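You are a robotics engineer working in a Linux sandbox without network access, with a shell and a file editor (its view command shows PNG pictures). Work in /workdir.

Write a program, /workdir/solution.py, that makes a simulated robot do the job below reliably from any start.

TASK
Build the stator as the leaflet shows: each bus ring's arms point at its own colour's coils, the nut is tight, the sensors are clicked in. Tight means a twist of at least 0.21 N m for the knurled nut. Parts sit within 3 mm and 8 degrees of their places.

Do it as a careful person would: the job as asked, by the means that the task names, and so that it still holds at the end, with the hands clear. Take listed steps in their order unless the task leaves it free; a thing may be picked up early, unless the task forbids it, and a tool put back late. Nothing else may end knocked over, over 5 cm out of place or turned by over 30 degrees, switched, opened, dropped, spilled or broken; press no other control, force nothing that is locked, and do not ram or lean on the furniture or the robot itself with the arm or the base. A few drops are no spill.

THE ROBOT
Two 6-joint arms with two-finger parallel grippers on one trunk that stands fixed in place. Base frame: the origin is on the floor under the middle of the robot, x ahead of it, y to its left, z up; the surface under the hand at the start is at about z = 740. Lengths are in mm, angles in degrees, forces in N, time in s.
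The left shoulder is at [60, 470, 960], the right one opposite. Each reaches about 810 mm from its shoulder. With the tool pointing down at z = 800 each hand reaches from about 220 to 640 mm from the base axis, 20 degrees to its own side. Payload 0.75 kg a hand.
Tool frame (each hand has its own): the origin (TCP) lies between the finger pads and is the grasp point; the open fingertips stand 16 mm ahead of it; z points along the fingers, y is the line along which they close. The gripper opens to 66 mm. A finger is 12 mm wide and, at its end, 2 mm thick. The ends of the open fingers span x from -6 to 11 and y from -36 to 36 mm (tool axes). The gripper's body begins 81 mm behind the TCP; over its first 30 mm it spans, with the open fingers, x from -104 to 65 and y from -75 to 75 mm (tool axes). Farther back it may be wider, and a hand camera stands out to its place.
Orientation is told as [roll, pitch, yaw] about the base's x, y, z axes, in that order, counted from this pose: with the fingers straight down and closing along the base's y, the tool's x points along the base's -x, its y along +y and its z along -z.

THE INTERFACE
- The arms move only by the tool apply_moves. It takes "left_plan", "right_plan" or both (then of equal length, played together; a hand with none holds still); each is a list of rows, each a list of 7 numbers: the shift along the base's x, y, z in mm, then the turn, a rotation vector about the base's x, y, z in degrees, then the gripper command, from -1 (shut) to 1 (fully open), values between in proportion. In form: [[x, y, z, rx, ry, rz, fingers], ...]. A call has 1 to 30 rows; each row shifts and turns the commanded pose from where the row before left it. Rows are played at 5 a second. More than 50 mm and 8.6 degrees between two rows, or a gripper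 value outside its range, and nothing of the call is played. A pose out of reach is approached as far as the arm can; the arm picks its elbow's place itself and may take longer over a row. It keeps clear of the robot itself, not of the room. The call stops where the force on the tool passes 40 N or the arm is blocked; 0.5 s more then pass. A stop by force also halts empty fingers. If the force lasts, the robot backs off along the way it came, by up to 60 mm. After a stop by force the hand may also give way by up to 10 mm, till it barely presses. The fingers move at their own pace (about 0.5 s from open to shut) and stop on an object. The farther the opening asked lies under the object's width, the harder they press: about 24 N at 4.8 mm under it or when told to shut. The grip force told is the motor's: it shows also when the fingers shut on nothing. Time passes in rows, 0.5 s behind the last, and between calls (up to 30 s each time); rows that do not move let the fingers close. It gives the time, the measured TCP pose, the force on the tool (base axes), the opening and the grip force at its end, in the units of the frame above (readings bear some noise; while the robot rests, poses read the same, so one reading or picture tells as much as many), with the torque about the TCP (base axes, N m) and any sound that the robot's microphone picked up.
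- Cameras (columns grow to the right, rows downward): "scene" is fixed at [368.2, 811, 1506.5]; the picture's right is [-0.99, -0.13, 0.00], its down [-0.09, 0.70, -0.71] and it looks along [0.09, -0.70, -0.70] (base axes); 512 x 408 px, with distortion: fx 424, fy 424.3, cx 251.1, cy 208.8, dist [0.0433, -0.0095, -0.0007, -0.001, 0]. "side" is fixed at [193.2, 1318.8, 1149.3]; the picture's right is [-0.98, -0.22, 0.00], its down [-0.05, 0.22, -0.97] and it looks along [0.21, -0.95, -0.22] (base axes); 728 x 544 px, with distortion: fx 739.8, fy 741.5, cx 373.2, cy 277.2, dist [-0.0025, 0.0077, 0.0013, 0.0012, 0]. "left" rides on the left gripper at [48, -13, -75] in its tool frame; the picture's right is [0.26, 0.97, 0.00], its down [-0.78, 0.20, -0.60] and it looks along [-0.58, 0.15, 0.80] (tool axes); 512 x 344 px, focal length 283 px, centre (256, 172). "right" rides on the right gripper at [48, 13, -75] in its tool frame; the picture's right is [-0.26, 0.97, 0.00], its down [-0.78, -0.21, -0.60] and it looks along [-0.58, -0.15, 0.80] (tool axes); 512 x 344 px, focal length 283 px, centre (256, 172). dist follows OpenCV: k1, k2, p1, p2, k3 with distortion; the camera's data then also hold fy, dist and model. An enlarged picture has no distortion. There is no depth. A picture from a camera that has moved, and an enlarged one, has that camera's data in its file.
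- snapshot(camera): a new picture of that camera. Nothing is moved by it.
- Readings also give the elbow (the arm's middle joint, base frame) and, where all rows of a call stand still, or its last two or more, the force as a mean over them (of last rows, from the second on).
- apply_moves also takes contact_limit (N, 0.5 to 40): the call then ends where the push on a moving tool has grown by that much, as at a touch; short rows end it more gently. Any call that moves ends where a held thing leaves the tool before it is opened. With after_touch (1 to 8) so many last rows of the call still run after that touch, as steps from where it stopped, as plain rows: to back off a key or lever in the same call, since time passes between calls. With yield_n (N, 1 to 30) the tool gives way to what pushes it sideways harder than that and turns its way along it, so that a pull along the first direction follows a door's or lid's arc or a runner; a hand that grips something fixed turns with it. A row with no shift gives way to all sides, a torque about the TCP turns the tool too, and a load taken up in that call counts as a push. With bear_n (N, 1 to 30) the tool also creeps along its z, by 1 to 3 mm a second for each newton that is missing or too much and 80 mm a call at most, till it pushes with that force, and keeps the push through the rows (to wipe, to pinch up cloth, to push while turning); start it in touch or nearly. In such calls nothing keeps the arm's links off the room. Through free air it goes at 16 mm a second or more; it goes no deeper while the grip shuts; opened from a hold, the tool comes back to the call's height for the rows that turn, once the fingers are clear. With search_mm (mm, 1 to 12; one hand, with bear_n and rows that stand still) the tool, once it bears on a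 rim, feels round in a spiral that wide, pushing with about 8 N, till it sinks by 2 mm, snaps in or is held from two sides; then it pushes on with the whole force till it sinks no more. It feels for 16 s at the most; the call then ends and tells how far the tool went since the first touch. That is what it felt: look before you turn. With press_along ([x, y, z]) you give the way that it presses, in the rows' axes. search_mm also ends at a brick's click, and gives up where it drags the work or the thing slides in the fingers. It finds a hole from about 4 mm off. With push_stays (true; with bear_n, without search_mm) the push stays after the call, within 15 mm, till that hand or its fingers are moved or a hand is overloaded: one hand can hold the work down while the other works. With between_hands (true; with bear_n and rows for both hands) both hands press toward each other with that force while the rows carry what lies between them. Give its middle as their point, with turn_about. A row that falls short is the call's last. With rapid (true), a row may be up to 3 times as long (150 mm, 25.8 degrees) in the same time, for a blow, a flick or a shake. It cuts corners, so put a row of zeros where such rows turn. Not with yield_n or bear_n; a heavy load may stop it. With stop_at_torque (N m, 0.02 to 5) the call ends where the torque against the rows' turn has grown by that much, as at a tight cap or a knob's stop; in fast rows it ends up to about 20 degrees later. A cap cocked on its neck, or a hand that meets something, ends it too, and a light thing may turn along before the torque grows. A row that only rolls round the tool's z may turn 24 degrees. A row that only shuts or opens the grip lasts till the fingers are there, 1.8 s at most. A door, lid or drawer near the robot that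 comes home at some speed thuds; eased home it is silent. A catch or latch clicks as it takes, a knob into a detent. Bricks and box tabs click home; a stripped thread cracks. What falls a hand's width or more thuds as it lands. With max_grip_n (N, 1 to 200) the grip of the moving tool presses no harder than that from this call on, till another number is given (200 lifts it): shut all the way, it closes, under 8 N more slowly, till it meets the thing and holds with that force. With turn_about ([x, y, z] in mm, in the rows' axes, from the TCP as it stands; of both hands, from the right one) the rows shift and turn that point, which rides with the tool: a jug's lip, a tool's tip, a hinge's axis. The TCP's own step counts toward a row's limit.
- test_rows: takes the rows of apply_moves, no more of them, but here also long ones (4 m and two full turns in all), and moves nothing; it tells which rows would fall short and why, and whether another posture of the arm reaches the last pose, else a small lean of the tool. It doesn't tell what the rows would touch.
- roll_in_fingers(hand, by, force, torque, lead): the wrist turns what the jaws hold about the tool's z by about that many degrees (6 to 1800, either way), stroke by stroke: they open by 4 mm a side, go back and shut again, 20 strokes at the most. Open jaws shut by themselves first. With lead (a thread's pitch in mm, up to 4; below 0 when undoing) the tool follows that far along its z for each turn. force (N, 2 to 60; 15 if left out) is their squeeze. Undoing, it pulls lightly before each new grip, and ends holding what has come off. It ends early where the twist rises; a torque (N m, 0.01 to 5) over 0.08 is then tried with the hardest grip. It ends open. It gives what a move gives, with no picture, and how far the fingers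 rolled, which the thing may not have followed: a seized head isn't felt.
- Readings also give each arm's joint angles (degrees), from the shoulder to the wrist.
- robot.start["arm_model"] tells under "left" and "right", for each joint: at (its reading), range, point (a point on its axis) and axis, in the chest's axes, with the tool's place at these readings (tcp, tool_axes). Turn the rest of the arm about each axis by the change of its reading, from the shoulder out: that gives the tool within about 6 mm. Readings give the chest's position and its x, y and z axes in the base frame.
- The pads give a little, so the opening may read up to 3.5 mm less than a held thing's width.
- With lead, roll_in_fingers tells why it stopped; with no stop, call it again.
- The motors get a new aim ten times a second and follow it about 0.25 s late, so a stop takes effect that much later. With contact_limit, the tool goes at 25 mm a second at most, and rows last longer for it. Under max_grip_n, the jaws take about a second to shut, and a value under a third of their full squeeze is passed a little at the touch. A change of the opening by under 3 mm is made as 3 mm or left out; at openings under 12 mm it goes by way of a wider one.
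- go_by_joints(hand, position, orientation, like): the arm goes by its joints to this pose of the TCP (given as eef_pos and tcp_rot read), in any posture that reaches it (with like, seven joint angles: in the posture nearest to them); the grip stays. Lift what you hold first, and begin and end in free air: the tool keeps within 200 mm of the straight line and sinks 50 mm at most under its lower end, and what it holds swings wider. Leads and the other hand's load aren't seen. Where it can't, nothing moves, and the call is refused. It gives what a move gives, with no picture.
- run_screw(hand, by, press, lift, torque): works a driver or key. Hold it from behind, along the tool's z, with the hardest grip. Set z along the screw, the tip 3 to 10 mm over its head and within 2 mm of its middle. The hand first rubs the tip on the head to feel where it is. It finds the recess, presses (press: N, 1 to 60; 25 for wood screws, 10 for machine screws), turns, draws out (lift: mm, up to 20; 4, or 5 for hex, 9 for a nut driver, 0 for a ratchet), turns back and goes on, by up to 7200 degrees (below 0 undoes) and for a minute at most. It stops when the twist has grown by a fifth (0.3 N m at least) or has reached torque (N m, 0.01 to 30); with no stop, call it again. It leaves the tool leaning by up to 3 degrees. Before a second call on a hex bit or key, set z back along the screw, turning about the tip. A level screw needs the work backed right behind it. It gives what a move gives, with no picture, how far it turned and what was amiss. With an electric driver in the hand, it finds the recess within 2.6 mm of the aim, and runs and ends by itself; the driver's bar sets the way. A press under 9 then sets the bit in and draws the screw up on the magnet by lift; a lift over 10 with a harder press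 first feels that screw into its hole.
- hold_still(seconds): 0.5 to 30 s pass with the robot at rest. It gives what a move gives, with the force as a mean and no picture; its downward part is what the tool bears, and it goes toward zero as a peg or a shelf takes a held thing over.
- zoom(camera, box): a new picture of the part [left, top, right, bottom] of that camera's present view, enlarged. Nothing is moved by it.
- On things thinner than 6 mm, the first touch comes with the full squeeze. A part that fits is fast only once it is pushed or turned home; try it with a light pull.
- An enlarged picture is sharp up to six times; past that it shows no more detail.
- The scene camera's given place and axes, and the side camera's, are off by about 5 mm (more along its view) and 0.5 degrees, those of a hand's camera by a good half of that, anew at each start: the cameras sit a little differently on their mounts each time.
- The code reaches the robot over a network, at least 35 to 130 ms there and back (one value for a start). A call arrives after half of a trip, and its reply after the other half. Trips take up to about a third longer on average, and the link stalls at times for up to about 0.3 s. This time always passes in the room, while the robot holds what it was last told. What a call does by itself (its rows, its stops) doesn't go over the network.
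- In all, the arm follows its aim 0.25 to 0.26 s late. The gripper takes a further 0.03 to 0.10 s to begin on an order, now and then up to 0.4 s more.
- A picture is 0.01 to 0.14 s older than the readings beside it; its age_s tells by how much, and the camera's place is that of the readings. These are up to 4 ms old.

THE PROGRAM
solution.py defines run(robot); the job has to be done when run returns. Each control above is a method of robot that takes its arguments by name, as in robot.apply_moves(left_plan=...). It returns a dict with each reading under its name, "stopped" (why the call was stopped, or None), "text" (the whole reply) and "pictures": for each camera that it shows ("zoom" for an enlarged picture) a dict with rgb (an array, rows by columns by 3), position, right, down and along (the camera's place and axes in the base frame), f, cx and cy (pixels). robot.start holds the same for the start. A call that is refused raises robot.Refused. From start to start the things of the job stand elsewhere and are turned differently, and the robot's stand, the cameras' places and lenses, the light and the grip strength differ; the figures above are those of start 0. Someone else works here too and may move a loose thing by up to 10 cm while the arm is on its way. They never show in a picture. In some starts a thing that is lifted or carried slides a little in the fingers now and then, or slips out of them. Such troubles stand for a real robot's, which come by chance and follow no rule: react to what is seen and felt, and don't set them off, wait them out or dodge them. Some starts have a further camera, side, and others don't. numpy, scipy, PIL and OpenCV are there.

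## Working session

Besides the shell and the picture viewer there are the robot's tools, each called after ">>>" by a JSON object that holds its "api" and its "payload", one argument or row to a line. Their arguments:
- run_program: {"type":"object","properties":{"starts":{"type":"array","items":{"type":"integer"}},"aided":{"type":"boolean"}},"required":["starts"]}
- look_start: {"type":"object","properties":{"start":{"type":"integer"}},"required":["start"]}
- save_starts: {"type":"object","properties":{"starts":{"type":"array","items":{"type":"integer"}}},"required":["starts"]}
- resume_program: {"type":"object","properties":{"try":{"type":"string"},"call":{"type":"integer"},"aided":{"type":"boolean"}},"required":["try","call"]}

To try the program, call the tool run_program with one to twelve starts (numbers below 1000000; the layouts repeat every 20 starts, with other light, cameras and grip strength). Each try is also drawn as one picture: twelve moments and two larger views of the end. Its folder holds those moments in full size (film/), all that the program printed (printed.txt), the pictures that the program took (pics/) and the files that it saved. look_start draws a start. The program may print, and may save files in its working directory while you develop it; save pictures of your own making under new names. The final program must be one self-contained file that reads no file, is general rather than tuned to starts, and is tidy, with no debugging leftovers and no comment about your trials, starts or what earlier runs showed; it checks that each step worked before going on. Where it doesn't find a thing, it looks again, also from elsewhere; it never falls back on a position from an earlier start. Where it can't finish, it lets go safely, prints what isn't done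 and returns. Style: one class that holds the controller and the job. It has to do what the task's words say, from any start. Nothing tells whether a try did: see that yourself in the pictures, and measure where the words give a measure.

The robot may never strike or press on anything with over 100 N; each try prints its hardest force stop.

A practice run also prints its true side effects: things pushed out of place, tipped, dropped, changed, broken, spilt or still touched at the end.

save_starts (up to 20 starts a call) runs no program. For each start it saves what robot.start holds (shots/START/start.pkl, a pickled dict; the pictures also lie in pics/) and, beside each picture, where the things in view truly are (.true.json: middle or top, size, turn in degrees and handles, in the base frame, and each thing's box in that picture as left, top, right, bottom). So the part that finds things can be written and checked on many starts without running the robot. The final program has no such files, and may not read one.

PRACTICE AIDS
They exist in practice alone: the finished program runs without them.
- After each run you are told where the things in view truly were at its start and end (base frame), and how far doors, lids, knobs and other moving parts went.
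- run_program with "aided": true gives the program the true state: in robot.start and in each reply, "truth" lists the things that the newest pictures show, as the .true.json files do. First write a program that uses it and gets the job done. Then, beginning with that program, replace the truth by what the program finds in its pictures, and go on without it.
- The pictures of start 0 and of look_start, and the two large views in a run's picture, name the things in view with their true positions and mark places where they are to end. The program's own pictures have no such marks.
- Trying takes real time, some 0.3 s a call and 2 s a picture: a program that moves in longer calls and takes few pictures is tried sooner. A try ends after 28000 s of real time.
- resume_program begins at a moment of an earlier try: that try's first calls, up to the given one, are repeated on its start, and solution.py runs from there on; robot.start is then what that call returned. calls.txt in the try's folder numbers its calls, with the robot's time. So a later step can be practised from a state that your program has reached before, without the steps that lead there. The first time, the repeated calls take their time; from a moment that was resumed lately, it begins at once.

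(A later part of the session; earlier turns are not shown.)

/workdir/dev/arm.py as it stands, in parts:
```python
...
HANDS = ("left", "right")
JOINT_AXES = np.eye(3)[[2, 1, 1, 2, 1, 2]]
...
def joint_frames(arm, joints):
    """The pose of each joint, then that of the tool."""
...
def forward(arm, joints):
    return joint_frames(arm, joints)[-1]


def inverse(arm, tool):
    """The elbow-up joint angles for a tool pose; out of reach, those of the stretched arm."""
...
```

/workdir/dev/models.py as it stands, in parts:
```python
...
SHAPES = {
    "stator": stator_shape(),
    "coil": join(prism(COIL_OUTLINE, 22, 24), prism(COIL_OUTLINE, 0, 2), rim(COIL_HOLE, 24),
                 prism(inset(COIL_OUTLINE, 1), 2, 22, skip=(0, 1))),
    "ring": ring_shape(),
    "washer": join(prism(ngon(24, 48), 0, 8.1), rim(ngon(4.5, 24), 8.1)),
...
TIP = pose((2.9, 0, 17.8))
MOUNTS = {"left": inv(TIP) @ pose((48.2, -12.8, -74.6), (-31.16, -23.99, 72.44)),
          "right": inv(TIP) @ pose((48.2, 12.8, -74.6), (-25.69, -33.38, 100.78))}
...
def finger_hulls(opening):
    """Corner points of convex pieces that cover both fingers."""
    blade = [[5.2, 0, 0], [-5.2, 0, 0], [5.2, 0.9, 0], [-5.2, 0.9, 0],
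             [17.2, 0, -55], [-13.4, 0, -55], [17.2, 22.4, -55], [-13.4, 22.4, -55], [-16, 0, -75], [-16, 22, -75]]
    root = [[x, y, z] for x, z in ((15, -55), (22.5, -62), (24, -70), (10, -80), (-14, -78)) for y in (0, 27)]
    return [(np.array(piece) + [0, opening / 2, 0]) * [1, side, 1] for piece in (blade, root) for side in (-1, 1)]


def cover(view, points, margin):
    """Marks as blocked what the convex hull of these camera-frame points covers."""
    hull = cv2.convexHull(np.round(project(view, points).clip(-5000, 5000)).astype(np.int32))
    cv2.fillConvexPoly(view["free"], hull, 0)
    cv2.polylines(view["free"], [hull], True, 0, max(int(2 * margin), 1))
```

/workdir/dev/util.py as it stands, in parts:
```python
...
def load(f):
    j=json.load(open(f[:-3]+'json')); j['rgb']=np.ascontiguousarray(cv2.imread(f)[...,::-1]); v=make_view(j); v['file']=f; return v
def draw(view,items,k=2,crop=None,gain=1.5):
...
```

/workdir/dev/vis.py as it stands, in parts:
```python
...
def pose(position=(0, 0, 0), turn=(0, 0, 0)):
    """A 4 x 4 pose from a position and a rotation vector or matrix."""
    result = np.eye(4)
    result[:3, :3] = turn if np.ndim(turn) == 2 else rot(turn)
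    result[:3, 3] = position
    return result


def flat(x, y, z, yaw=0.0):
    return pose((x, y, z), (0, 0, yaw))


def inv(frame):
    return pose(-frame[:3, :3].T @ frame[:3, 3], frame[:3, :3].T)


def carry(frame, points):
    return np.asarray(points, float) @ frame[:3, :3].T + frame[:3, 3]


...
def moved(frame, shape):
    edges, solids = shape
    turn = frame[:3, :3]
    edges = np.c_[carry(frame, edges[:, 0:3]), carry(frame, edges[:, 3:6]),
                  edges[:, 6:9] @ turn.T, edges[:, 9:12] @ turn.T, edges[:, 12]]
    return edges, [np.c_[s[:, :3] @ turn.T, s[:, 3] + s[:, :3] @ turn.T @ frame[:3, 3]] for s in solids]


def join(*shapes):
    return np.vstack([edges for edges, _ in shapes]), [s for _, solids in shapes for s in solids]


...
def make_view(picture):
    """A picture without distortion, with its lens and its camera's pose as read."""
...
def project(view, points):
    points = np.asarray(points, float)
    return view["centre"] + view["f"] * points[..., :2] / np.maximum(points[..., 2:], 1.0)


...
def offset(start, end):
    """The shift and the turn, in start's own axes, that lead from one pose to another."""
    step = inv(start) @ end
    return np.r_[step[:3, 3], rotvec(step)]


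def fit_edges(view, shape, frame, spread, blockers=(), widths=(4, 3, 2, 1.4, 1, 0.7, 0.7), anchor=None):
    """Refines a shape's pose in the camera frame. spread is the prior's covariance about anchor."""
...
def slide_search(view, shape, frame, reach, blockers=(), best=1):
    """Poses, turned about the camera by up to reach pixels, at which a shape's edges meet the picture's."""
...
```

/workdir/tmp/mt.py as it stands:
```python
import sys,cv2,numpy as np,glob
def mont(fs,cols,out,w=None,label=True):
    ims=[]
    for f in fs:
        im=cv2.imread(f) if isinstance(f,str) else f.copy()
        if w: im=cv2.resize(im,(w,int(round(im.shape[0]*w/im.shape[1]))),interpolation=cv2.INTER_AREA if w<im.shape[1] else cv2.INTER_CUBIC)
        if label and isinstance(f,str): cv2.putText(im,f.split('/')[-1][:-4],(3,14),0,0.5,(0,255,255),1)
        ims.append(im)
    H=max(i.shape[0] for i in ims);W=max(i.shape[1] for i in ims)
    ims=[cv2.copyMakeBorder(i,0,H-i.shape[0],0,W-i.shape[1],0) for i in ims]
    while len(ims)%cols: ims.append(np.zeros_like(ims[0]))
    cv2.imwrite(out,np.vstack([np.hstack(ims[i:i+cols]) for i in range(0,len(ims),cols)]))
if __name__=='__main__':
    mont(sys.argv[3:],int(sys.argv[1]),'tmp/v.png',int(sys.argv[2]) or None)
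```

```bash
cd /workdir; export OMP_NUM_THREADS=1 OPENBLAS_NUM_THREADS=1; cat > tmp/a3.py <<'E'
import sys; sys.path.insert(0,'dev')
from util import *
from arm import *
D=pickle.load(open(sorted(glob.glob('runs/009*/log.pkl'))[0],'rb')); arm=D['arm']
for tag,t,c,r,q,F,st in D['L']:
    if tag.startswith('up') or tag in('step0-1','step1-1'): continue
    print('%-8s %6.1f'%(tag,t),' '.join('%5.1f'%v for v in r[:3,3]),'|',' '.join('%5.2f'%v for v in inverse(arm,c)-inverse(arm,r)),st or '')
E
python3 tmp/a3.py
```

```text
zero        2.1 429.2 201.1 897.0 | -0.02 -0.26 -0.20 -0.08  0.01  0.31 
zero        2.9 429.1 201.2 896.8 | -0.02 -0.25 -0.26 -0.08  0.06  0.31 
zero        3.6 429.0 201.2 896.6 | -0.03 -0.31 -0.20 -0.05 -0.03  0.29 
zero        4.4 429.1 201.3 896.0 | -0.04 -0.35 -0.24 -0.05  0.06  0.28 
zero        5.2 429.1 201.3 895.8 | -0.04 -0.37 -0.26 -0.05  0.09  0.28 
zero        6.0 429.0 201.4 895.7 | -0.05 -0.35 -0.31 -0.05  0.12  0.27 
zero        6.8 428.9 201.4 895.5 |  0.00 -0.37 -0.32 -0.16  0.13  0.36 
zero        7.6 428.8 201.3 895.4 |  0.01 -0.43 -0.24 -0.13  0.01  0.35 
step1+1     8.4 428.7 201.3 895.2 |  0.09 -0.50 -0.16 -0.13  0.00  0.43 
step1+1     9.2 428.6 201.4 895.1 |  0.16 -0.56 -0.09 -0.13 -0.01  0.40 
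step1+1     9.9 427.9 202.1 893.9 |  0.18 -0.67 -0.16 -0.07 -0.02  0.31 
step1+1    10.7 427.8 202.2 893.8 |  0.25 -0.72 -0.09 -0.07 -0.04  0.38 
step1+1    11.5 427.6 203.4 892.8 |  0.25 -0.79 -0.19 -0.15  0.00  0.30 
step1+1    12.3 427.0 204.4 891.7 |  0.25 -0.82 -0.38 -0.12  0.12  0.29 
step1+1    13.1 427.2 204.9 891.7 |  0.26 -0.87 -0.30 -0.12  0.09  0.30 
step1+1    13.9 427.7 205.7 891.6 |  0.21 -0.94 -0.21 -0.12  0.07  0.25 
step1+1    14.7 427.7 205.8 891.6 |  0.27 -1.00 -0.10 -0.12  0.03  0.31 
step1+1    15.5 428.0 207.5 890.5 |  0.14 -1.08 -0.20 -0.10  0.11  0.17 
step1+1    16.3 427.9 207.6 890.5 |  0.20 -1.13 -0.12 -0.10  0.08  0.24 
step1+1    17.1 427.8 209.0 889.5 |  0.16 -1.25 -0.13 -0.15 -0.01  0.21 
step1+1    17.9 427.7 209.1 889.4 |  0.23 -1.31 -0.06 -0.15 -0.02  0.28 
step1+1    18.6 427.9 210.0 889.1 |  0.19 -1.34 -0.07 -0.15  0.03  0.25 
step0+1    30.6 428.2 203.7 893.8 | -0.16 -0.23 -0.91 -0.07  0.28 -0.14 
step0+1    31.4 428.7 203.2 894.1 | -0.10 -0.23 -0.85 -0.07  0.22 -0.07 
step0+1    32.2 428.8 203.2 894.1 | -0.05 -0.14 -0.99 -0.07  0.28 -0.03 
step0+1    33.0 429.2 202.8 893.4 |  0.05 -0.20 -1.03 -0.18  0.35  0.12 
step0+1    33.8 429.8 202.5 894.1 |  0.05 -0.15 -0.97 -0.07  0.27  0.07 
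step0+1    34.6 429.9 202.4 893.5 |  0.13 -0.19 -1.02 -0.15  0.24  0.18 
step0+1    35.4 430.7 202.2 894.0 |  0.11 -0.11 -1.05 -0.07  0.31  0.14 
step0+1    36.1 431.8 201.7 893.5 |  0.14 -0.26 -0.91 -0.08  0.32  0.16 
step0+1    36.9 431.9 201.6 893.6 |  0.19 -0.17 -1.03 -0.08  0.35  0.21 
step0+1    37.7 432.5 202.3 893.8 |  0.13 -0.07 -1.16 -0.08  0.38  0.15 
step0+1    38.5 433.5 201.8 893.7 |  0.15 -0.17 -1.01 -0.08  0.33  0.18 
step0+1    39.3 434.4 201.1 893.1 |  0.21 -0.32 -0.89 -0.08  0.36  0.23 
step0+1    40.1 434.6 201.1 893.2 |  0.24 -0.23 -1.01 -0.08  0.39  0.27 
step0+1    40.9 435.6 201.3 893.0 |  0.24 -0.29 -0.96 -0.18  0.37  0.31 
step2+1    52.7 428.4 202.2 886.0 | -0.06 -1.79 -0.25 -0.11  0.24 -0.02 
step2+1    53.5 427.8 202.2 886.4 | -0.03 -1.84 -0.40 -0.08  0.34  0.09 
step2+1    54.3 427.2 202.5 887.3 |  0.02 -1.84 -0.53 -0.15  0.35  0.16 
step2+1    55.1 426.8 203.0 889.1 | -0.00 -1.69 -0.71 -0.15  0.38  0.04 
step2+1    55.8 426.3 203.0 889.8 |  0.02 -1.73 -0.82 -0.12  0.43  0.05 
step2+1    56.6 425.8 203.8 890.5 | -0.01 -1.76 -0.94 -0.16  0.36  0.14 
step2+1    57.4 425.7 203.6 891.9 |  0.01 -1.82 -0.85 -0.13  0.24  0.14 
step2+1    58.2 425.9 203.3 892.9 |  0.02 -1.91 -0.81 -0.13  0.29  0.15 
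step2+1    59.0 426.1 203.4 895.2 | -0.02 -1.71 -0.96 -0.10  0.46  0.00 
step2+1    59.8 425.5 203.7 896.2 |  0.01 -1.76 -0.99 -0.13  0.32  0.14 
step2+1    60.6 425.7 203.9 898.3 | -0.04 -1.57 -1.17 -0.10  0.53 -0.02 
step2+1    61.4 425.2 204.0 899.4 |  0.00 -1.64 -1.14 -0.13  0.35  0.13 
step2+1    62.1 425.5 203.8 900.7 |  0.00 -1.71 -1.07 -0.13  0.35  0.13 
step2+1    62.9 425.5 203.6 902.0 |  0.02 -1.73 -1.07 -0.14  0.37  0.05 
step2-1    63.7 426.0 203.6 902.6 | -0.00 -1.61 -0.84 -0.17  0.11  0.04 
step2-1    64.5 426.4 203.0 903.0 |  0.01 -1.48 -0.67 -0.12  0.03  0.04 
step2-1    65.3 426.7 202.8 903.2 |  0.02 -1.37 -0.49 -0.15 -0.16  0.06 
step2-1    66.1 427.6 202.3 903.0 |  0.00 -1.28 -0.38 -0.14 -0.05  0.04 
step2-1    66.9 428.0 202.0 903.0 | -0.01 -1.13 -0.31 -0.10 -0.05  0.01 
step2-1    67.7 428.7 201.4 902.8 |  0.03 -1.03 -0.20 -0.18  0.03  0.09 
step2-1    68.5 428.9 201.3 902.3 | -0.00 -0.93 -0.16 -0.11  0.02  0.03 
step2-1    69.2 429.2 200.7 902.3 |  0.05 -0.88  0.06 -0.14 -0.16  0.09 
step2-1    70.0 428.6 201.4 900.8 |  0.02 -0.72 -0.20 -0.14 -0.06  0.07 
step2-1    70.8 429.1 201.0 899.9 |  0.01 -0.66 -0.17 -0.10  0.08  0.04 
step2-1    71.6 429.1 201.0 899.2 |  0.01 -0.61 -0.10 -0.10 -0.05  0.04 
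step2-1    72.4 429.2 200.9 898.7 |  0.02 -0.50 -0.06 -0.13 -0.10  0.07 
step2-1    73.2 429.1 201.0 898.0 |  0.03 -0.36 -0.12 -0.16 -0.08  0.09 
step2-1    74.0 429.6 200.6 897.4 |  0.02 -0.28 -0.08 -0.12  0.01  0.06 
dn1        76.0 423.6 205.7 892.9 | -0.08  0.02 -1.51 -0.06 -0.09  0.33 
dn1        77.7 425.6 205.2 895.0 | -0.27  0.07 -1.15  0.15 -0.13  0.07 
dn1        79.5 424.3 203.6 894.9 |  0.03  0.06 -1.16  0.06 -0.14  0.41 
dn1        81.3 424.1 203.8 893.3 |  0.05 -0.14 -1.16  0.01 -0.15  0.34 
dn1        83.1 424.9 204.1 892.8 |  0.00 -0.28 -1.04 -0.10 -0.17  0.13 
dn1        84.8 424.1 203.2 893.6 |  0.09 -0.04 -1.25  0.06  0.06  0.46 
dn1        86.7 425.5 205.5 893.4 | -0.26 -0.08 -1.24  0.08 -0.01 -0.09 
dn2        88.7 425.4 203.7 894.4 | -0.04 -0.26 -0.74  0.01 -0.46  0.15 
dn2        90.7 426.4 203.9 893.9 | -0.09 -0.44 -0.55 -0.09 -0.50  0.33 
dn2        92.7 426.3 204.8 895.5 | -0.15 -0.29 -0.47 -0.17 -0.85  0.21 
dn2        94.6 425.9 204.4 895.3 | -0.14 -0.13 -0.76 -0.02 -0.47  0.27 
dn2        96.6 426.4 205.3 894.8 | -0.24 -0.03 -1.04 -0.09 -0.11 -0.01 
dn2        98.6 425.1 205.8 894.8 | -0.29 -0.01 -1.07  0.14 -0.45 -0.04 
dn2       100.6 425.7 203.4 894.1 |  0.00 -0.17 -0.94 -0.08 -0.06  0.43 
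dn5       103.1 426.1 203.6 894.1 | -0.05 -0.47 -0.46 -0.06 -0.65  0.36 
dn5       105.7 425.2 205.1 895.1 | -0.19 -0.15 -0.77  0.06 -0.72 -0.02 
dn5       108.3 426.2 204.4 893.3 | -0.18 -0.44 -0.67  0.04 -0.44  0.10 
dn5       111.0 427.0 205.9 893.6 | -0.38 -0.32 -0.81  0.01 -0.33  0.11 
dn5       113.7 427.2 203.7 893.5 | -0.15 -0.46 -0.59 -0.05 -0.22  0.26 
dn5       116.4 426.6 203.9 892.2 | -0.14 -0.51 -0.78 -0.02 -0.07  0.26 
dn5       119.0 426.4 205.9 893.3 | -0.34 -0.25 -0.98  0.01 -0.23  0.25 
dn12      123.0 426.7 203.2 893.7 | -0.06 -0.43 -0.60 -0.05 -0.23  0.35 
dn12      127.0 426.2 203.4 894.7 | -0.07 -0.18 -0.79  0.02 -0.16  0.21 
dn12      130.9 425.5 202.4 895.0 |  0.01 -0.27 -0.60  0.19 -0.44  0.24 
dn12      135.1 424.9 202.4 895.3 |  0.09 -0.24 -0.59  0.12 -0.60  0.44 
dn12      139.2 424.5 202.4 896.1 |  0.14 -0.00 -0.81  0.06 -0.43  0.42 
dn12      143.1 424.2 202.3 895.7 |  0.13 -0.18 -0.60  0.15 -0.74  0.48 
dn12      147.1 424.1 201.1 897.4 |  0.39 -0.03 -0.50 -0.14 -0.77  0.63 
dnz       149.9 420.8 201.9 897.7 |  0.44  0.67 -1.57  0.13 -0.21  0.39 
dnz       152.7 422.7 202.3 896.8 |  0.26  0.37 -1.28  0.12 -0.21  0.11 
dnz       155.4 423.4 200.8 896.9 |  0.47  0.21 -0.98 -0.14 -0.20  0.42 
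dnz       158.2 422.4 200.2 897.0 |  0.52  0.13 -0.84  0.06 -0.53  0.69 
dnz       161.0 422.9 200.9 895.8 |  0.44  0.17 -1.14 -0.00 -0.07  0.44 
dnz       163.8 423.3 200.5 896.6 |  0.39  0.08 -0.84  0.13 -0.35  0.54 
dnz       166.6 423.1 201.5 897.7 |  0.37  0.14 -0.71 -0.01 -0.79  0.47 
hold      169.1 423.5 201.1 897.8 |  0.39  0.11 -0.64 -0.04 -0.73  0.50 
hold      171.7 423.9 201.2 897.8 |  0.36  0.12 -0.66 -0.07 -0.63  0.49 
hold      174.3 424.1 201.0 897.8 |  0.37  0.07 -0.58 -0.08 -0.66  0.39 
hold      176.9 424.3 200.8 897.8 |  0.37  0.02 -0.49 -0.08 -0.70  0.40 
hold      179.5 424.3 200.4 897.9 |  0.43  0.04 -0.51 -0.11 -0.61  0.46 
hold      182.0 424.4 200.3 897.9 |  0.43  0.02 -0.47 -0.11 -0.62  0.46 
```

```bash
cd /workdir; export OMP_NUM_THREADS=1 OPENBLAS_NUM_THREADS=1; cat > tmp/a4.py <<'E'
import sys; sys.path.insert(0,'dev')
from util import *
from arm import *
def truth_items(truth,sign=1):
    out=[]
    for t in truth:
        x,y,z=t['centre']; a=t['yaw']
        if 'stator' in t['name']: out.append(('stator',flat(x-18*np.sin(np.radians(a)),y+18*np.cos(np.radians(a)),740,a-90)))
        elif 'coil' in t['name']: out.append(('coil',flat(x,y,740,a+90*sign)))
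        elif 'ring' in t['name']: out.append(('ring',flat(x,y,740,a+90)))
    return out
def masked(pic,h,opening=66,mount=None):
    v=make_view(pic); mount=MOUNTS[h] if mount is None else mount
    for hull in finger_hulls(opening): cover(v,carry(inv(mount),hull),8)
    return v
if __name__=='__main__':
  s=int(sys.argv[1])
  D=pickle.load(open(f'runs/008_start{s}/log.pkl','rb'))
  out=[];ims=[]
  for m in [m for m in D['log'] if m['kind']=='shot']:
    h=m['hand']; v=masked(m['pic'],h)
    tip=v['pose']@inv(MOUNTS[h])
    best=None
    items=[(k,F) for k,F in truth_items(D['truth'],-1) if (c:=carry(inv(v['pose']),F[:3,3]))[2]>30 and np.all(np.abs(project(v,c)-v['centre'])<[300,220]) and np.linalg.norm(c)<520]
    if not items: continue
    shape=moved(inv(tip),join(*[moved(F,SHAPES[k]) for k,F in items]))
    shape0=(shape[0],shape[1]); A=inv(MOUNTS[h])
    for F in slide_search(v,shape,A,50,best=2):
        r=fit_edges(v,shape,F,[15,15,15,3,3,3],widths=(8,6,4,3,2,1.4,1,.7,.7),anchor=A)
        if best is None or r['match']>best['match']: best=r
    E=inv(best['pose'])@A  # true tip in read tip frame
    out.append(dict(hand=h,tag=m['tag'],q=m['q'],read=m['read'],tip=tip,fit=best,items=items,F=m['reply'][h+'_ft_force']))
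    print(h,m['tag'],len(items),'%.2f'%best['match'],best['count'],offset(np.eye(4),inv(A)@inv(inv(best['pose'])) ).round(1),m['q'].round(0))
    if len(ims)<12 and m['tag']=='a': ims.append(draw(v,[(shape,best['pose'])],k=1))
  pickle.dump(out,open(f'tmp/cal{s}.pkl','wb')); mont(ims,3,f'tmp/v{s}.png')
E
(python3 tmp/a4.py 1 > tmp/o1.txt &  python3 tmp/a4.py 10 > tmp/o10.txt; wait); head -30 tmp/o1.txt
```

```text
Traceback (most recent call last):
  File "/workdir/tmp/a4.py", line 32, in <module>
    out.append(dict(hand=h,tag=m['tag'],q=m['q'],read=m['read'],tip=tip,fit=best,items=items,F=m['reply'][h+'_ft_force']))
                                                                                               ~~~~~~~~~~^^^^^^^^^^^^^^^
KeyError: 'left_ft_force'
Traceback (most recent call last):
  File "/workdir/tmp/a4.py", line 32, in <module>
    out.append(dict(hand=h,tag=m['tag'],q=m['q'],read=m['read'],tip=tip,fit=best,items=items,F=m['reply'][h+'_ft_force']))
                                                                                               ~~~~~~~~~~^^^^^^^^^^^^^^^
KeyError: 'left_ft_force'
```

View /workdir/tmp/v1.png

```text
The path /workdir/tmp/v1.png does not exist. Please provide a valid path.
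```

```bash
cd /workdir; export OMP_NUM_THREADS=1 OPENBLAS_NUM_THREADS=1; python3 - <<'E'
import pickle
D=pickle.load(open('runs/008_start1/log.pkl','rb'))
m=[m for m in D['log'] if m['kind']=='shot'][0]; print(m['reply']); print({k:v for k,v in m['pic'].items() if k!='rgb'}); print(m['read'])
E
sed -i "s/,F=m\['reply'\]\[h+'_ft_force'\]//" tmp/a4.py;  time (python3 tmp/a4.py 1 > tmp/o1.txt &  python3 tmp/a4.py 10 > tmp/o10.txt; wait); head -30 tmp/o1.txt
```

```text
{'stopped': None, 'text': 'taken', 'taken': '', 'truth': [{'name': 'stator back iron', 'centre': [430.0, 140.0, 789.0], 'size': [184.0, 220.0, 98.0], 'yaw': -90.0, 'tilt': 0, 'foot_top_z': [740.0, 837.0]}, {'name': 'red coil', 'centre': [451.0, 304.0, 752.0], 'size': [44.0, 42.0, 24.0], 'yaw': 176.0, 'tilt': 0, 'foot_top_z': [740.0, 764.0]}, {'name': 'red coil', 'centre': [413.0, -99.0, 752.0], 'size': [44.0, 42.0, 24.0], 'yaw': 67.0, 'tilt': 0, 'foot_top_z': [740.0, 764.0]}, {'name': 'yellow coil', 'centre': [354.0, 330.0, 752.0], 'size': [44.0, 42.0, 24.0], 'yaw': 83.0, 'tilt': 0, 'foot_top_z': [740.0, 764.0]}, {'name': 'yellow coil', 'centre': [290.0, -97.0, 752.0], 'size': [44.0, 42.0, 24.0], 'yaw': -22.0, 'tilt': 0, 'foot_top_z': [740.0, 764.0]}, {'name': 'blue coil', 'centre': [435.0, 495.0, 752.0], 'size': [44.0, 42.0, 24.0], 'yaw': 55.0, 'tilt': 0, 'foot_top_z': [740.0, 764.0]}, {'name': 'blue coil', 'centre': [324.0, -268.0, 752.0], 'size': [44.0, 42.0, 24.0], 'yaw': 160.0, 'tilt': 0, 'foot_top_z': [740.0, 764.0]}, {'name': 'red coil', 'centre': [288.0, 402.0, 752.0], 'size': [44.0, 42.0, 24.0], 'yaw': -139.0, 'tilt': 0, 'foot_top_z': [740.0, 764.0]}, {'name': 'red coil', 'centre': [348.0, -172.0, 752.0], 'size': [44.0, 42.0, 24.0], 'yaw': -104.0, 'tilt': 0, 'foot_top_z': [740.0, 764.0]}, {'name':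 'yellow coil', 'centre': [424.0, 402.0, 752.0], 'size': [44.0, 42.0, 24.0], 'yaw': -88.0, 'tilt': 0, 'foot_top_z': [740.0, 764.0]}, {'name': 'yellow coil', 'centre': [277.0, 31.0, 752.0], 'size': [44.0, 42.0, 24.0], 'yaw': 10.0, 'tilt': 0, 'foot_top_z': [740.0, 764.0]}, {'name': 'blue coil', 'centre': [384.0, 575.0, 752.0], 'size': [44.0, 42.0, 24.0], 'yaw': 112.0, 'tilt': 0, 'foot_top_z': [740.0, 764.0]}, {'name': 'blue coil', 'centre': [483.0, -19.0, 752.0], 'size': [44.0, 42.0, 24.0], 'yaw': 64.0, 'tilt': 0, 'foot_top_z': [740.0, 764.0]}, {'name': 'red bus ring', 'centre': [626.0, 419.0, 744.0], 'size': [52.0, 100.0, 9.0], 'yaw': 120.0, 'tilt': 0, 'foot_top_z': [740.0, 749.0]}, {'name': 'yellow bus ring', 'centre': [662.0, 560.0, 744.0], 'size': [52.0, 100.0, 9.0], 'yaw': 168.0, 'tilt': 0, 'foot_top_z': [740.0, 749.0]}, {'name': 'blue bus ring', 'centre': [566.0, 302.0, 744.0], 'size': [52.0, 100.0, 9.0], 'yaw': -176.0, 'tilt': 0, 'foot_top_z': [740.0, 749.0]}]}
{'position': array([404.6, 333.3, 976.9]), 'right': array([ 0.675 ,  0.7223, -0.1504]), 'down': array([ 0.4204, -0.2089,  0.883 ]), 'along': array([ 0.6065, -0.6592, -0.4446]), 'f': 282.7, 'cx': 256.0, 'cy': 172.0, 'age_s': 0.115}
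[[-5.03573836e-01  8.31320949e-01  2.35199643e-01  4.56800000e+02]
 [ 7.27252978e-01  5.54846638e-01 -4.04039992e-01  2.74900000e+02]
 [-4.66386640e-01 -3.24143276e-02 -8.83986885e-01  9.33800000e+02]
 [ 0.00000000e+00  0.00000000e+00  0.00000000e+00  1.00000000e+00]]
left a 4 0.58 714 [-0.1 -3.4  1.5 -1.  -0.4  2.5] [-18.  19.  98. -26.  44.  54.]
left b 4 0.55 695 [-0.4 -3.8  1.  -1.2 -0.4  2.6] [-20.  18.  99. -25.  40.  51.]
left b 4 0.61 718 [ 1.  -3.5  1.6 -0.9 -0.6  2.4] [-18.  18. 100. -26.  43.  53.]
left c 4 0.56 736 [-0.4 -3.3  1.4 -0.9 -0.4  2.5] [-19.  19.  99. -25.  41.  52.]
left a 6 0.62 1101 [ 0.3 -3.4  4.3 -0.9  0.3  2.7] [-32.  35.  85. -30.  56.  88.]
left a 4 0.26 439 [ -7.1 -11.3   2.6  -0.1  -0.    2.1] [-70.  45.  59.  10.  53. -26.]
left a 6 0.54 1483 [-2.5 -2.3  0.8 -1.4  0.2  2.4] [-45.  39.  62.   6.  82.  69.]
left b 6 0.54 1510 [-2.2 -2.3  1.1 -1.4  0.1  2.4] [-44.  39.  64.   4.  80.  70.]
left b 6 0.55 1559 [-1.7 -2.1  0.7 -1.5  0.2  2.4] [-44.  39.  63.   6.  82.  68.]
left c 6 0.55 1553 [-2.1 -2.5  1.7 -1.3  0.1  2.5] [-45.  39.  63.   6.  82.  69.]
left a 8 0.53 1258 [ 6.  -5.4  1.7  1.3 -0.3  2.5] [ -69.   65.   27.    2.   87. -108.]
left a 8 0.56 1594 [ 2.  -5.8  3.7  0.7 -0.8  2.4] [-36.  47.  54. -23.  86. -67.]
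left a 4 0.60 995 [-0.5 -5.5  2.5 -0.2 -1.3  2.6] [-41.  46.  63.  -1.  68.   1.]
left b 4 0.61 1002 [-1.  -5.5  1.2 -0.2 -1.5  2.6] [-41.  45.  65.  -2.  65.   1.]
left b 4 0.60 1040 [-0.8 -5.   1.4 -0.3 -1.4  2.5] [-41.  46.  63.   1.  68.  -1.]
left c 4 0.60 1025 [-0.8 -5.5  1.6 -0.1 -1.4  2.5] [-41.  46.  62.   0.  69.  -0.]
left a 6 0.68 1126 [ 1.9 -0.6  2.5 -0.4  1.1  2.5] [-39.  44.  65.  -0.  74. 149.]
left a 7 0.33 511 [ 1.3 -2.8 11.3 -0.9 -2.9  2.4] [-19.   8. 111.   3.  89.   6.]
left a 2 0.30 140 [ 0.1  5.1 17.4 -0.5  0.7  3.4] [-34.  54.  55. -19.  95. 141.]
left b 3 0.24 136 [-2.8  3.4 16.3 -0.7  1.6  2.6] [-34.  54.  52. -18.  98. 138.]
left b 3 0.29 208 [ 7.5 10.   3.2  2.4  0.1  5.2] [-32.  53.  55. -22.  96. 142.]
left c 2 0.32 200 [ 9.1  5.8 -0.8  2.8 -1.2  3.7] [-32.  52.  57. -22.  95. 143.]
left a 5 0.34 582 [ 3.1 -3.6  4.7 -1.2 -0.1  2.6] [-18.   2. 125.  -1.  54. 122.]
left a 9 0.40 989 [ 0.2 -2.2  2.9  0.1 -1.4  2.8] [-20.  10. 118.  -4.  43.  14.]
left a 8 0.57 1545 [-1.5 -4.2  1.3 -0.3 -1.1  2.6] [-42.  35.  73.   0.  72.  10.]
left b 8 0.57 1581 [-1.6 -4.6  1.5 -0.4 -1.1  2.5] [-42.  35.  71.   2.  75.  12.]
left b 8 0.57 1579 [-1.5 -4.4  1.3 -0.4 -1.1  2.5] [-42.  35.  71.   1.  76.  10.]
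left c 8 0.57 1541 [-1.3 -4.5  1.5 -0.4 -1.1  2.5] [-42.  35.  70.   1.  76.  11.]
left a 8 0.46 693 [ 0.1 -3.6  4.5  0.6 -1.2  2.6] [ -7.  28.  88. -10.  72. -52.]
left a 3 0.32 237 [ 3.7 -5.2  6.  -1.6 -0.2  0.7] [-13.  27.  96. -13.  76. 148.]
real	0m20.097s
user	0m35.581s
sys	0m0.303s
```

View /workdir/tmp/v1.png

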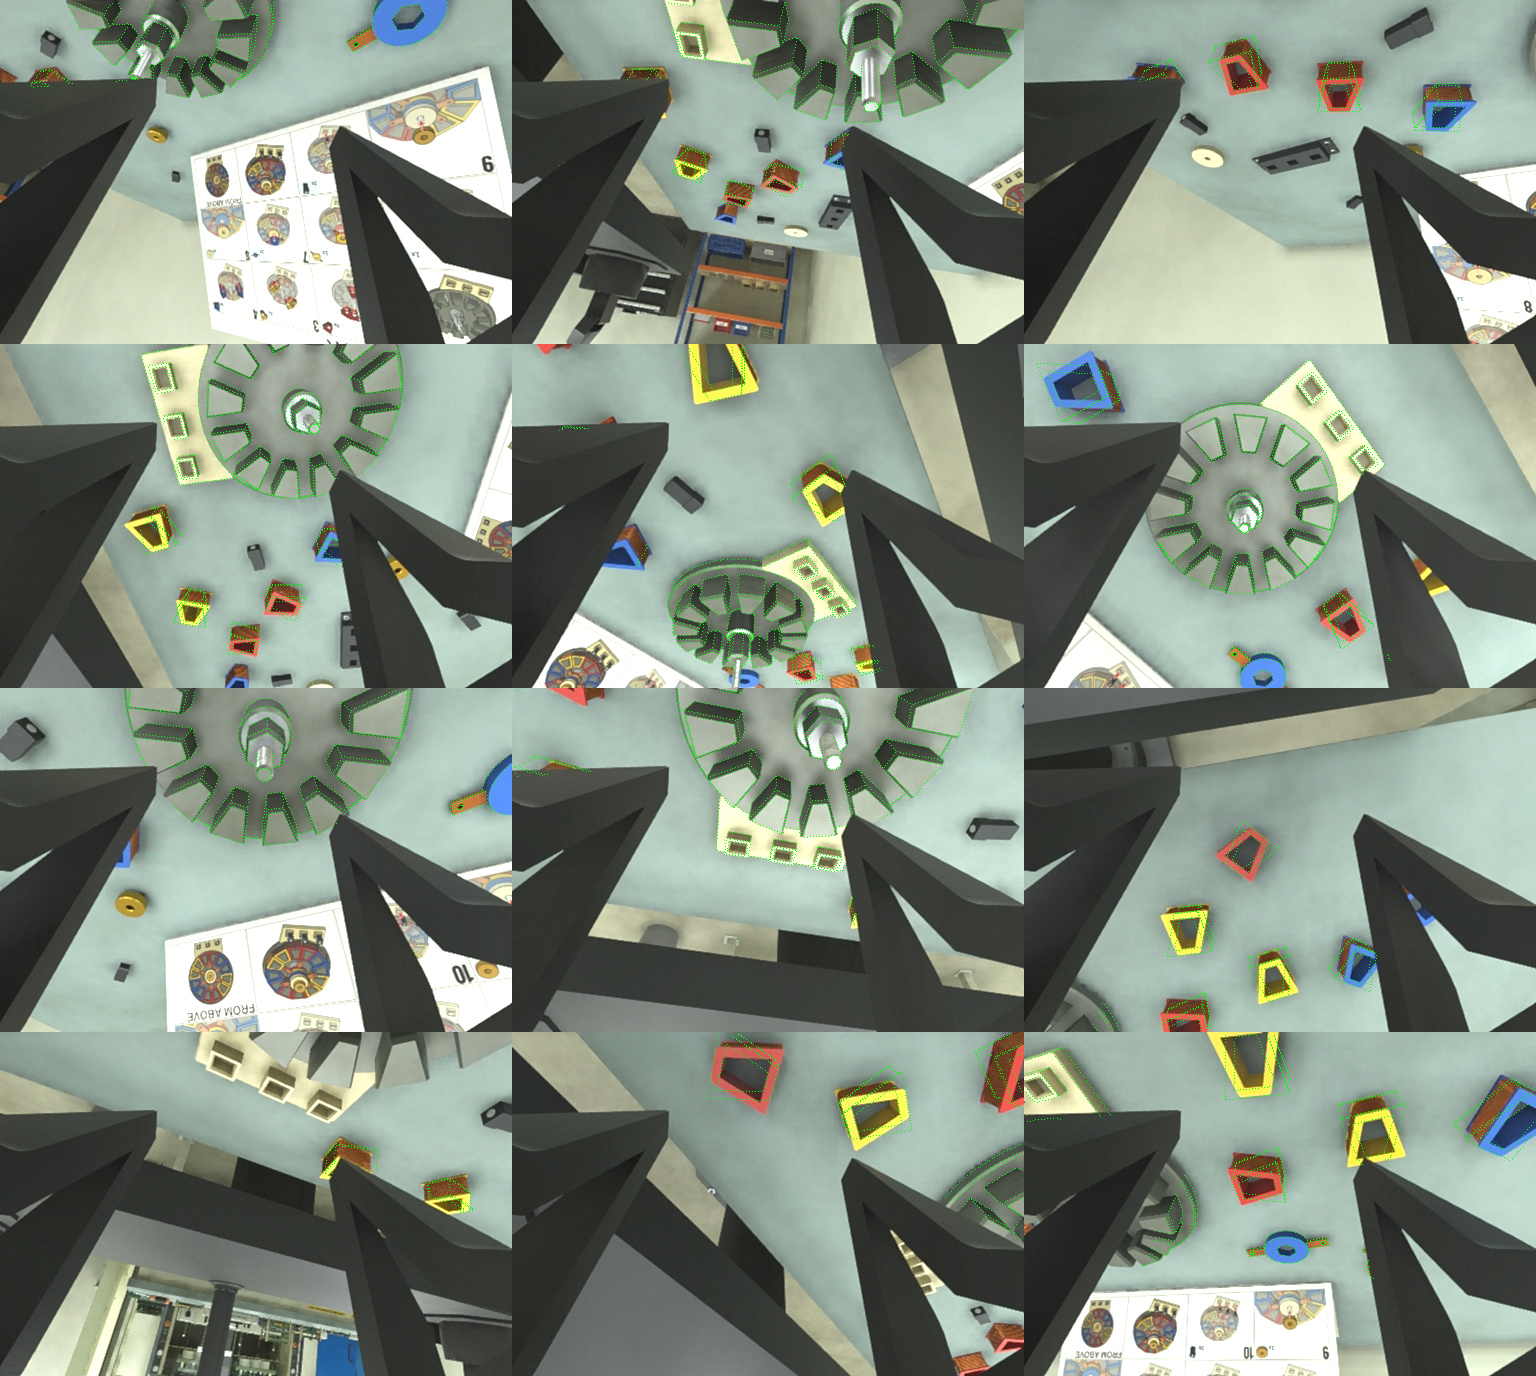

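```bash
cd /workdir; export OMP_NUM_THREADS=1 OPENBLAS_NUM_THREADS=1; sed -i "s/truth_items(D\['truth'\],-1)/truth_items(D['truth'],1)/" tmp/a4.py;  (python3 tmp/a4.py 1 > tmp/o1.txt &  python3 tmp/a4.py 10 > tmp/o10.txt; python3 tmp/a4.py 15 > tmp/o15.txt; wait)
cat > tmp/a5.py <<'E'
import sys; sys.path.insert(0,'dev')
from util import *
from arm import *
from scipy.optimize import least_squares
def torques(arm,q):
    fr=joint_frames(arm,q); 
    # point masses: upper arm, forearm, hand
    pts=[carry(fr[1],[0,0,200]),carry(fr[2],[0,0,170]),carry(fr[6],[0,0,-130])]; first=[1,2,5]; mass=[.8,.7,.9]
    t=np.zeros(6)
    for p,f,m in zip(pts,first,mass):
        for j in range(f+1):
            ax=fr[j][:3,:3]@JOINT_AXES[j]; t[j]+=ax@np.cross((p-fr[j][:3,3])/1000,[0,0,-9.81*m])
    return t
for s in (1,10,15):
    C=pickle.load(open(f'tmp/cal{s}.pkl','rb')); arms=pickle.load(open(f'runs/008_start{s}/log.pkl','rb'))['arms']
    for h in HANDS:
        arm=arms[h]; M=[m for m in C if m['hand']==h and m['fit']['match']>.48 and m['fit']['count']>200]
        A=inv(MOUNTS[h]); told=inv(M[0]['read'])@M[0]['tip']@MOUNTS[h]
        told=TIP@MOUNTS[h]
        Q=[inverse(arm,m['tip']@MOUNTS[h]@inv(told)) for m in M]
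        TQ=[torques(arm,q) for q in Q]
        cam=[m['tip']@inv(m['fit']['pose']) for m in M]
        W=[]
        for m in M:
            cov=np.linalg.inv(m['fit']['info']/4+1e-6*np.eye(6))+np.diag([.4,.4,.4,.06,.06,.06])**2
            W.append(np.linalg.cholesky(np.linalg.inv(cov)).T)
        def err(x,mode):
            out=[]
            for q,t,c in zip(Q,TQ,cam):
                qq=q+x[:6]+x[6:12]*t*mode[0]+mode[1]*x[18:24]*np.tanh(t/.05)+mode[2]*(x[24:30]*np.sin(np.radians(q))+x[30:36]*np.cos(np.radians(q)))
                pred=pose(x[36:39]*mode[3],x[39:42]*mode[3])@forward(arm,qq)@TIP@pose(x[12:15],x[15:18])
                out.append(offset(pred,c@A))
            return np.array(out)
        for mode in ((0,0,0,0),(1,0,0,0),(1,1,0,0),(1,1,1,1)):
            sp=np.r_[[3]*6,[1]*6,[3]*3,[.5]*3,[.3]*6,[.5]*12,[2]*3,[.2]*3]
            f=least_squares(lambda x:np.r_[np.concatenate([w@e for w,e in zip(W,err(x,mode))]),x/sp],np.zeros(42),loss='soft_l1',f_scale=2,max_nfev=12)
            e=err(f.x,mode); print(s,h,len(M),mode,'cost %.0f'%f.cost,'mad',1.48*np.median(np.abs(e),0))
            if mode[0] and not mode[2]: print('      off',f.x[:6],'comp',f.x[6:12],'mount',f.x[12:18],'play',f.x[18:24])
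E
python3 tmp/a5.py
```

```text
1 left 62 (0, 0, 0, 0) cost 329 mad [0.64 0.49 0.97 0.19 0.18 0.07]
1 left 62 (1, 0, 0, 0) cost 293 mad [0.61 0.4  0.79 0.19 0.21 0.07]
      off [ 0.44  1.02 -1.45 -0.43  1.3  -1.91] comp [ 0.   -0.05  0.21 -0.72  0.07 -0.  ] mount [-1.11  3.27 -3.6  -0.11 -0.   -0.05] play [0. 0. 0. 0. 0. 0.]
1 left 62 (1, 1, 0, 0) cost 292 mad [0.61 0.4  0.78 0.19 0.2  0.07]
      off [ 0.44  1.01 -1.45 -0.43  1.3  -1.91] comp [ 0.   -0.05  0.22 -0.57 -0.04 -0.  ] mount [-1.12  3.27 -3.61 -0.1  -0.   -0.05] play [-0.    0.01 -0.01 -0.02  0.02  0.  ]
1 left 62 (1, 1, 1, 1) cost 202 mad [0.47 0.45 0.65 0.19 0.2  0.07]
1 right 36 (0, 0, 0, 0) cost 250 mad [0.87 1.53 1.4  0.57 0.35 0.17]
1 right 36 (1, 0, 0, 0) cost 222 mad [0.72 1.67 1.37 0.65 0.35 0.18]
      off [-0.62  1.28 -0.94  1.12  0.69 -1.77] comp [-0.   -0.07  0.08 -0.63 -0.3   0.  ] mount [ 2.88  1.37 -6.49 -0.28  0.05 -0.05] play [0. 0. 0. 0. 0. 0.]
1 right 36 (1, 1, 0, 0) cost 222 mad [0.71 1.67 1.37 0.65 0.36 0.18]
      off [-0.62  1.27 -0.94  1.12  0.69 -1.76] comp [ 0.   -0.07  0.08 -0.98 -0.19 -0.  ] mount [ 2.88  1.36 -6.49 -0.27  0.05 -0.05] play [-0.    0.01 -0.01  0.05 -0.02  0.  ]
1 right 36 (1, 1, 1, 1) cost 118 mad [0.5  0.76 1.13 0.43 0.33 0.13]
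10 left 72 (0, 0, 0, 0) cost 698 mad [1.34 1.4  0.81 0.25 0.22 0.08]
10 left 72 (1, 0, 0, 0) cost 625 mad [1.32 1.21 1.09 0.27 0.32 0.08]
      off [-0.47  1.42 -0.83  1.74  1.32 -0.94] comp [ 0.   -0.05 -0.08 -0.72 -0.65 -0.  ] mount [-2.57  0.36 -4.94  0.09  0.05 -0.03] play [0. 0. 0. 0. 0. 0.]
10 left 72 (1, 1, 0, 0) cost 624 mad [1.34 1.24 1.09 0.26 0.32 0.08]
      off [-0.47  1.41 -0.82  1.74  1.32 -0.94] comp [ 0.   -0.05 -0.08 -0.53 -0.27 -0.  ] mount [-2.57  0.37 -4.97  0.09  0.05 -0.03] play [-0.    0.01 -0.01 -0.03 -0.04  0.  ]
10 left 72 (1, 1, 1, 1) cost 265 mad [0.46 0.39 0.98 0.21 0.3  0.08]
10 right 34 (0, 0, 0, 0) cost 262 mad [1.38 1.17 1.06 0.36 0.42 0.11]
10 right 34 (1, 0, 0, 0) cost 231 mad [1.22 1.15 1.39 0.35 0.4  0.11]
      off [ 0.73  1.59  0.15 -2.57 -0.66  0.67] comp [ 0.   -0.08 -0.08 -1.04 -1.42  0.  ] mount [-1.3   2.83 -9.61  0.3   0.14  0.01] play [0. 0. 0. 0. 0. 0.]
10 right 34 (1, 1, 0, 0) cost 231 mad [1.19 1.1  1.37 0.37 0.4  0.12]
      off [ 0.73  1.67  0.07 -2.58 -0.74  0.68] comp [ 0.   -0.09 -0.04 -0.42 -0.92 -0.  ] mount [ -1.29   2.81 -10.09   0.3    0.13   0.01] play [ 0.    0.02 -0.   -0.11 -0.08  0.  ]
10 right 34 (1, 1, 1, 1) cost 100 mad [0.75 0.49 0.51 0.2  0.32 0.12]
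15 left 71 (0, 0, 0, 0) cost 381 mad [0.51 0.65 1.11 0.18 0.2  0.21]
15 left 71 (1, 0, 0, 0) cost 365 mad [0.55 0.59 0.9  0.2  0.19 0.21]
      off [ 0.02 -0.    0.04 -0.05 -0.43 -1.87] comp [-0.    0.01  0.06 -0.3  -0.08 -0.  ] mount [ 2.1  -0.13 -2.49  0.09 -0.13 -0.05] play [0. 0. 0. 0. 0. 0.]
15 left 71 (1, 1, 0, 0) cost 364 mad [0.57 0.6  0.92 0.21 0.19 0.22]
      off [ 0.02  0.    0.04 -0.05 -0.44 -1.87] comp [ 0.    0.01  0.06  0.06 -0.27  0.  ] mount [ 2.1  -0.13 -2.51  0.09 -0.13 -0.05] play [ 0.    0.    0.   -0.06  0.03  0.  ]
15 left 71 (1, 1, 1, 1) cost 263 mad [0.42 0.48 0.66 0.17 0.16 0.15]
15 right 37 (0, 0, 0, 0) cost 117 mad [0.53 0.63 1.08 0.19 0.28 0.1 ]
15 right 37 (1, 0, 0, 0) cost 101 mad [0.55 0.52 0.82 0.2  0.28 0.1 ]
      off [-0.16 -0.41  0.95  0.73 -1.2  -1.25] comp [-0.    0.05 -0.12 -0.34 -0.54 -0.  ] mount [ 0.14  1.86 -1.62  0.   -0.2  -0.04] play [0. 0. 0. 0. 0. 0.]
15 right 37 (1, 1, 0, 0) cost 100 mad [0.59 0.46 0.83 0.2  0.27 0.1 ]
      off [-0.16 -0.43  1.02  0.73 -1.2  -1.25] comp [-0.    0.05 -0.14 -0.5  -1.11 -0.  ] mount [ 0.12  1.87 -1.58 -0.01 -0.2  -0.04] play [ 0.   -0.    0.01  0.03  0.09  0.  ]
15 right 37 (1, 1, 1, 1) cost 67 mad [0.31 0.37 0.71 0.15 0.19 0.03]
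```

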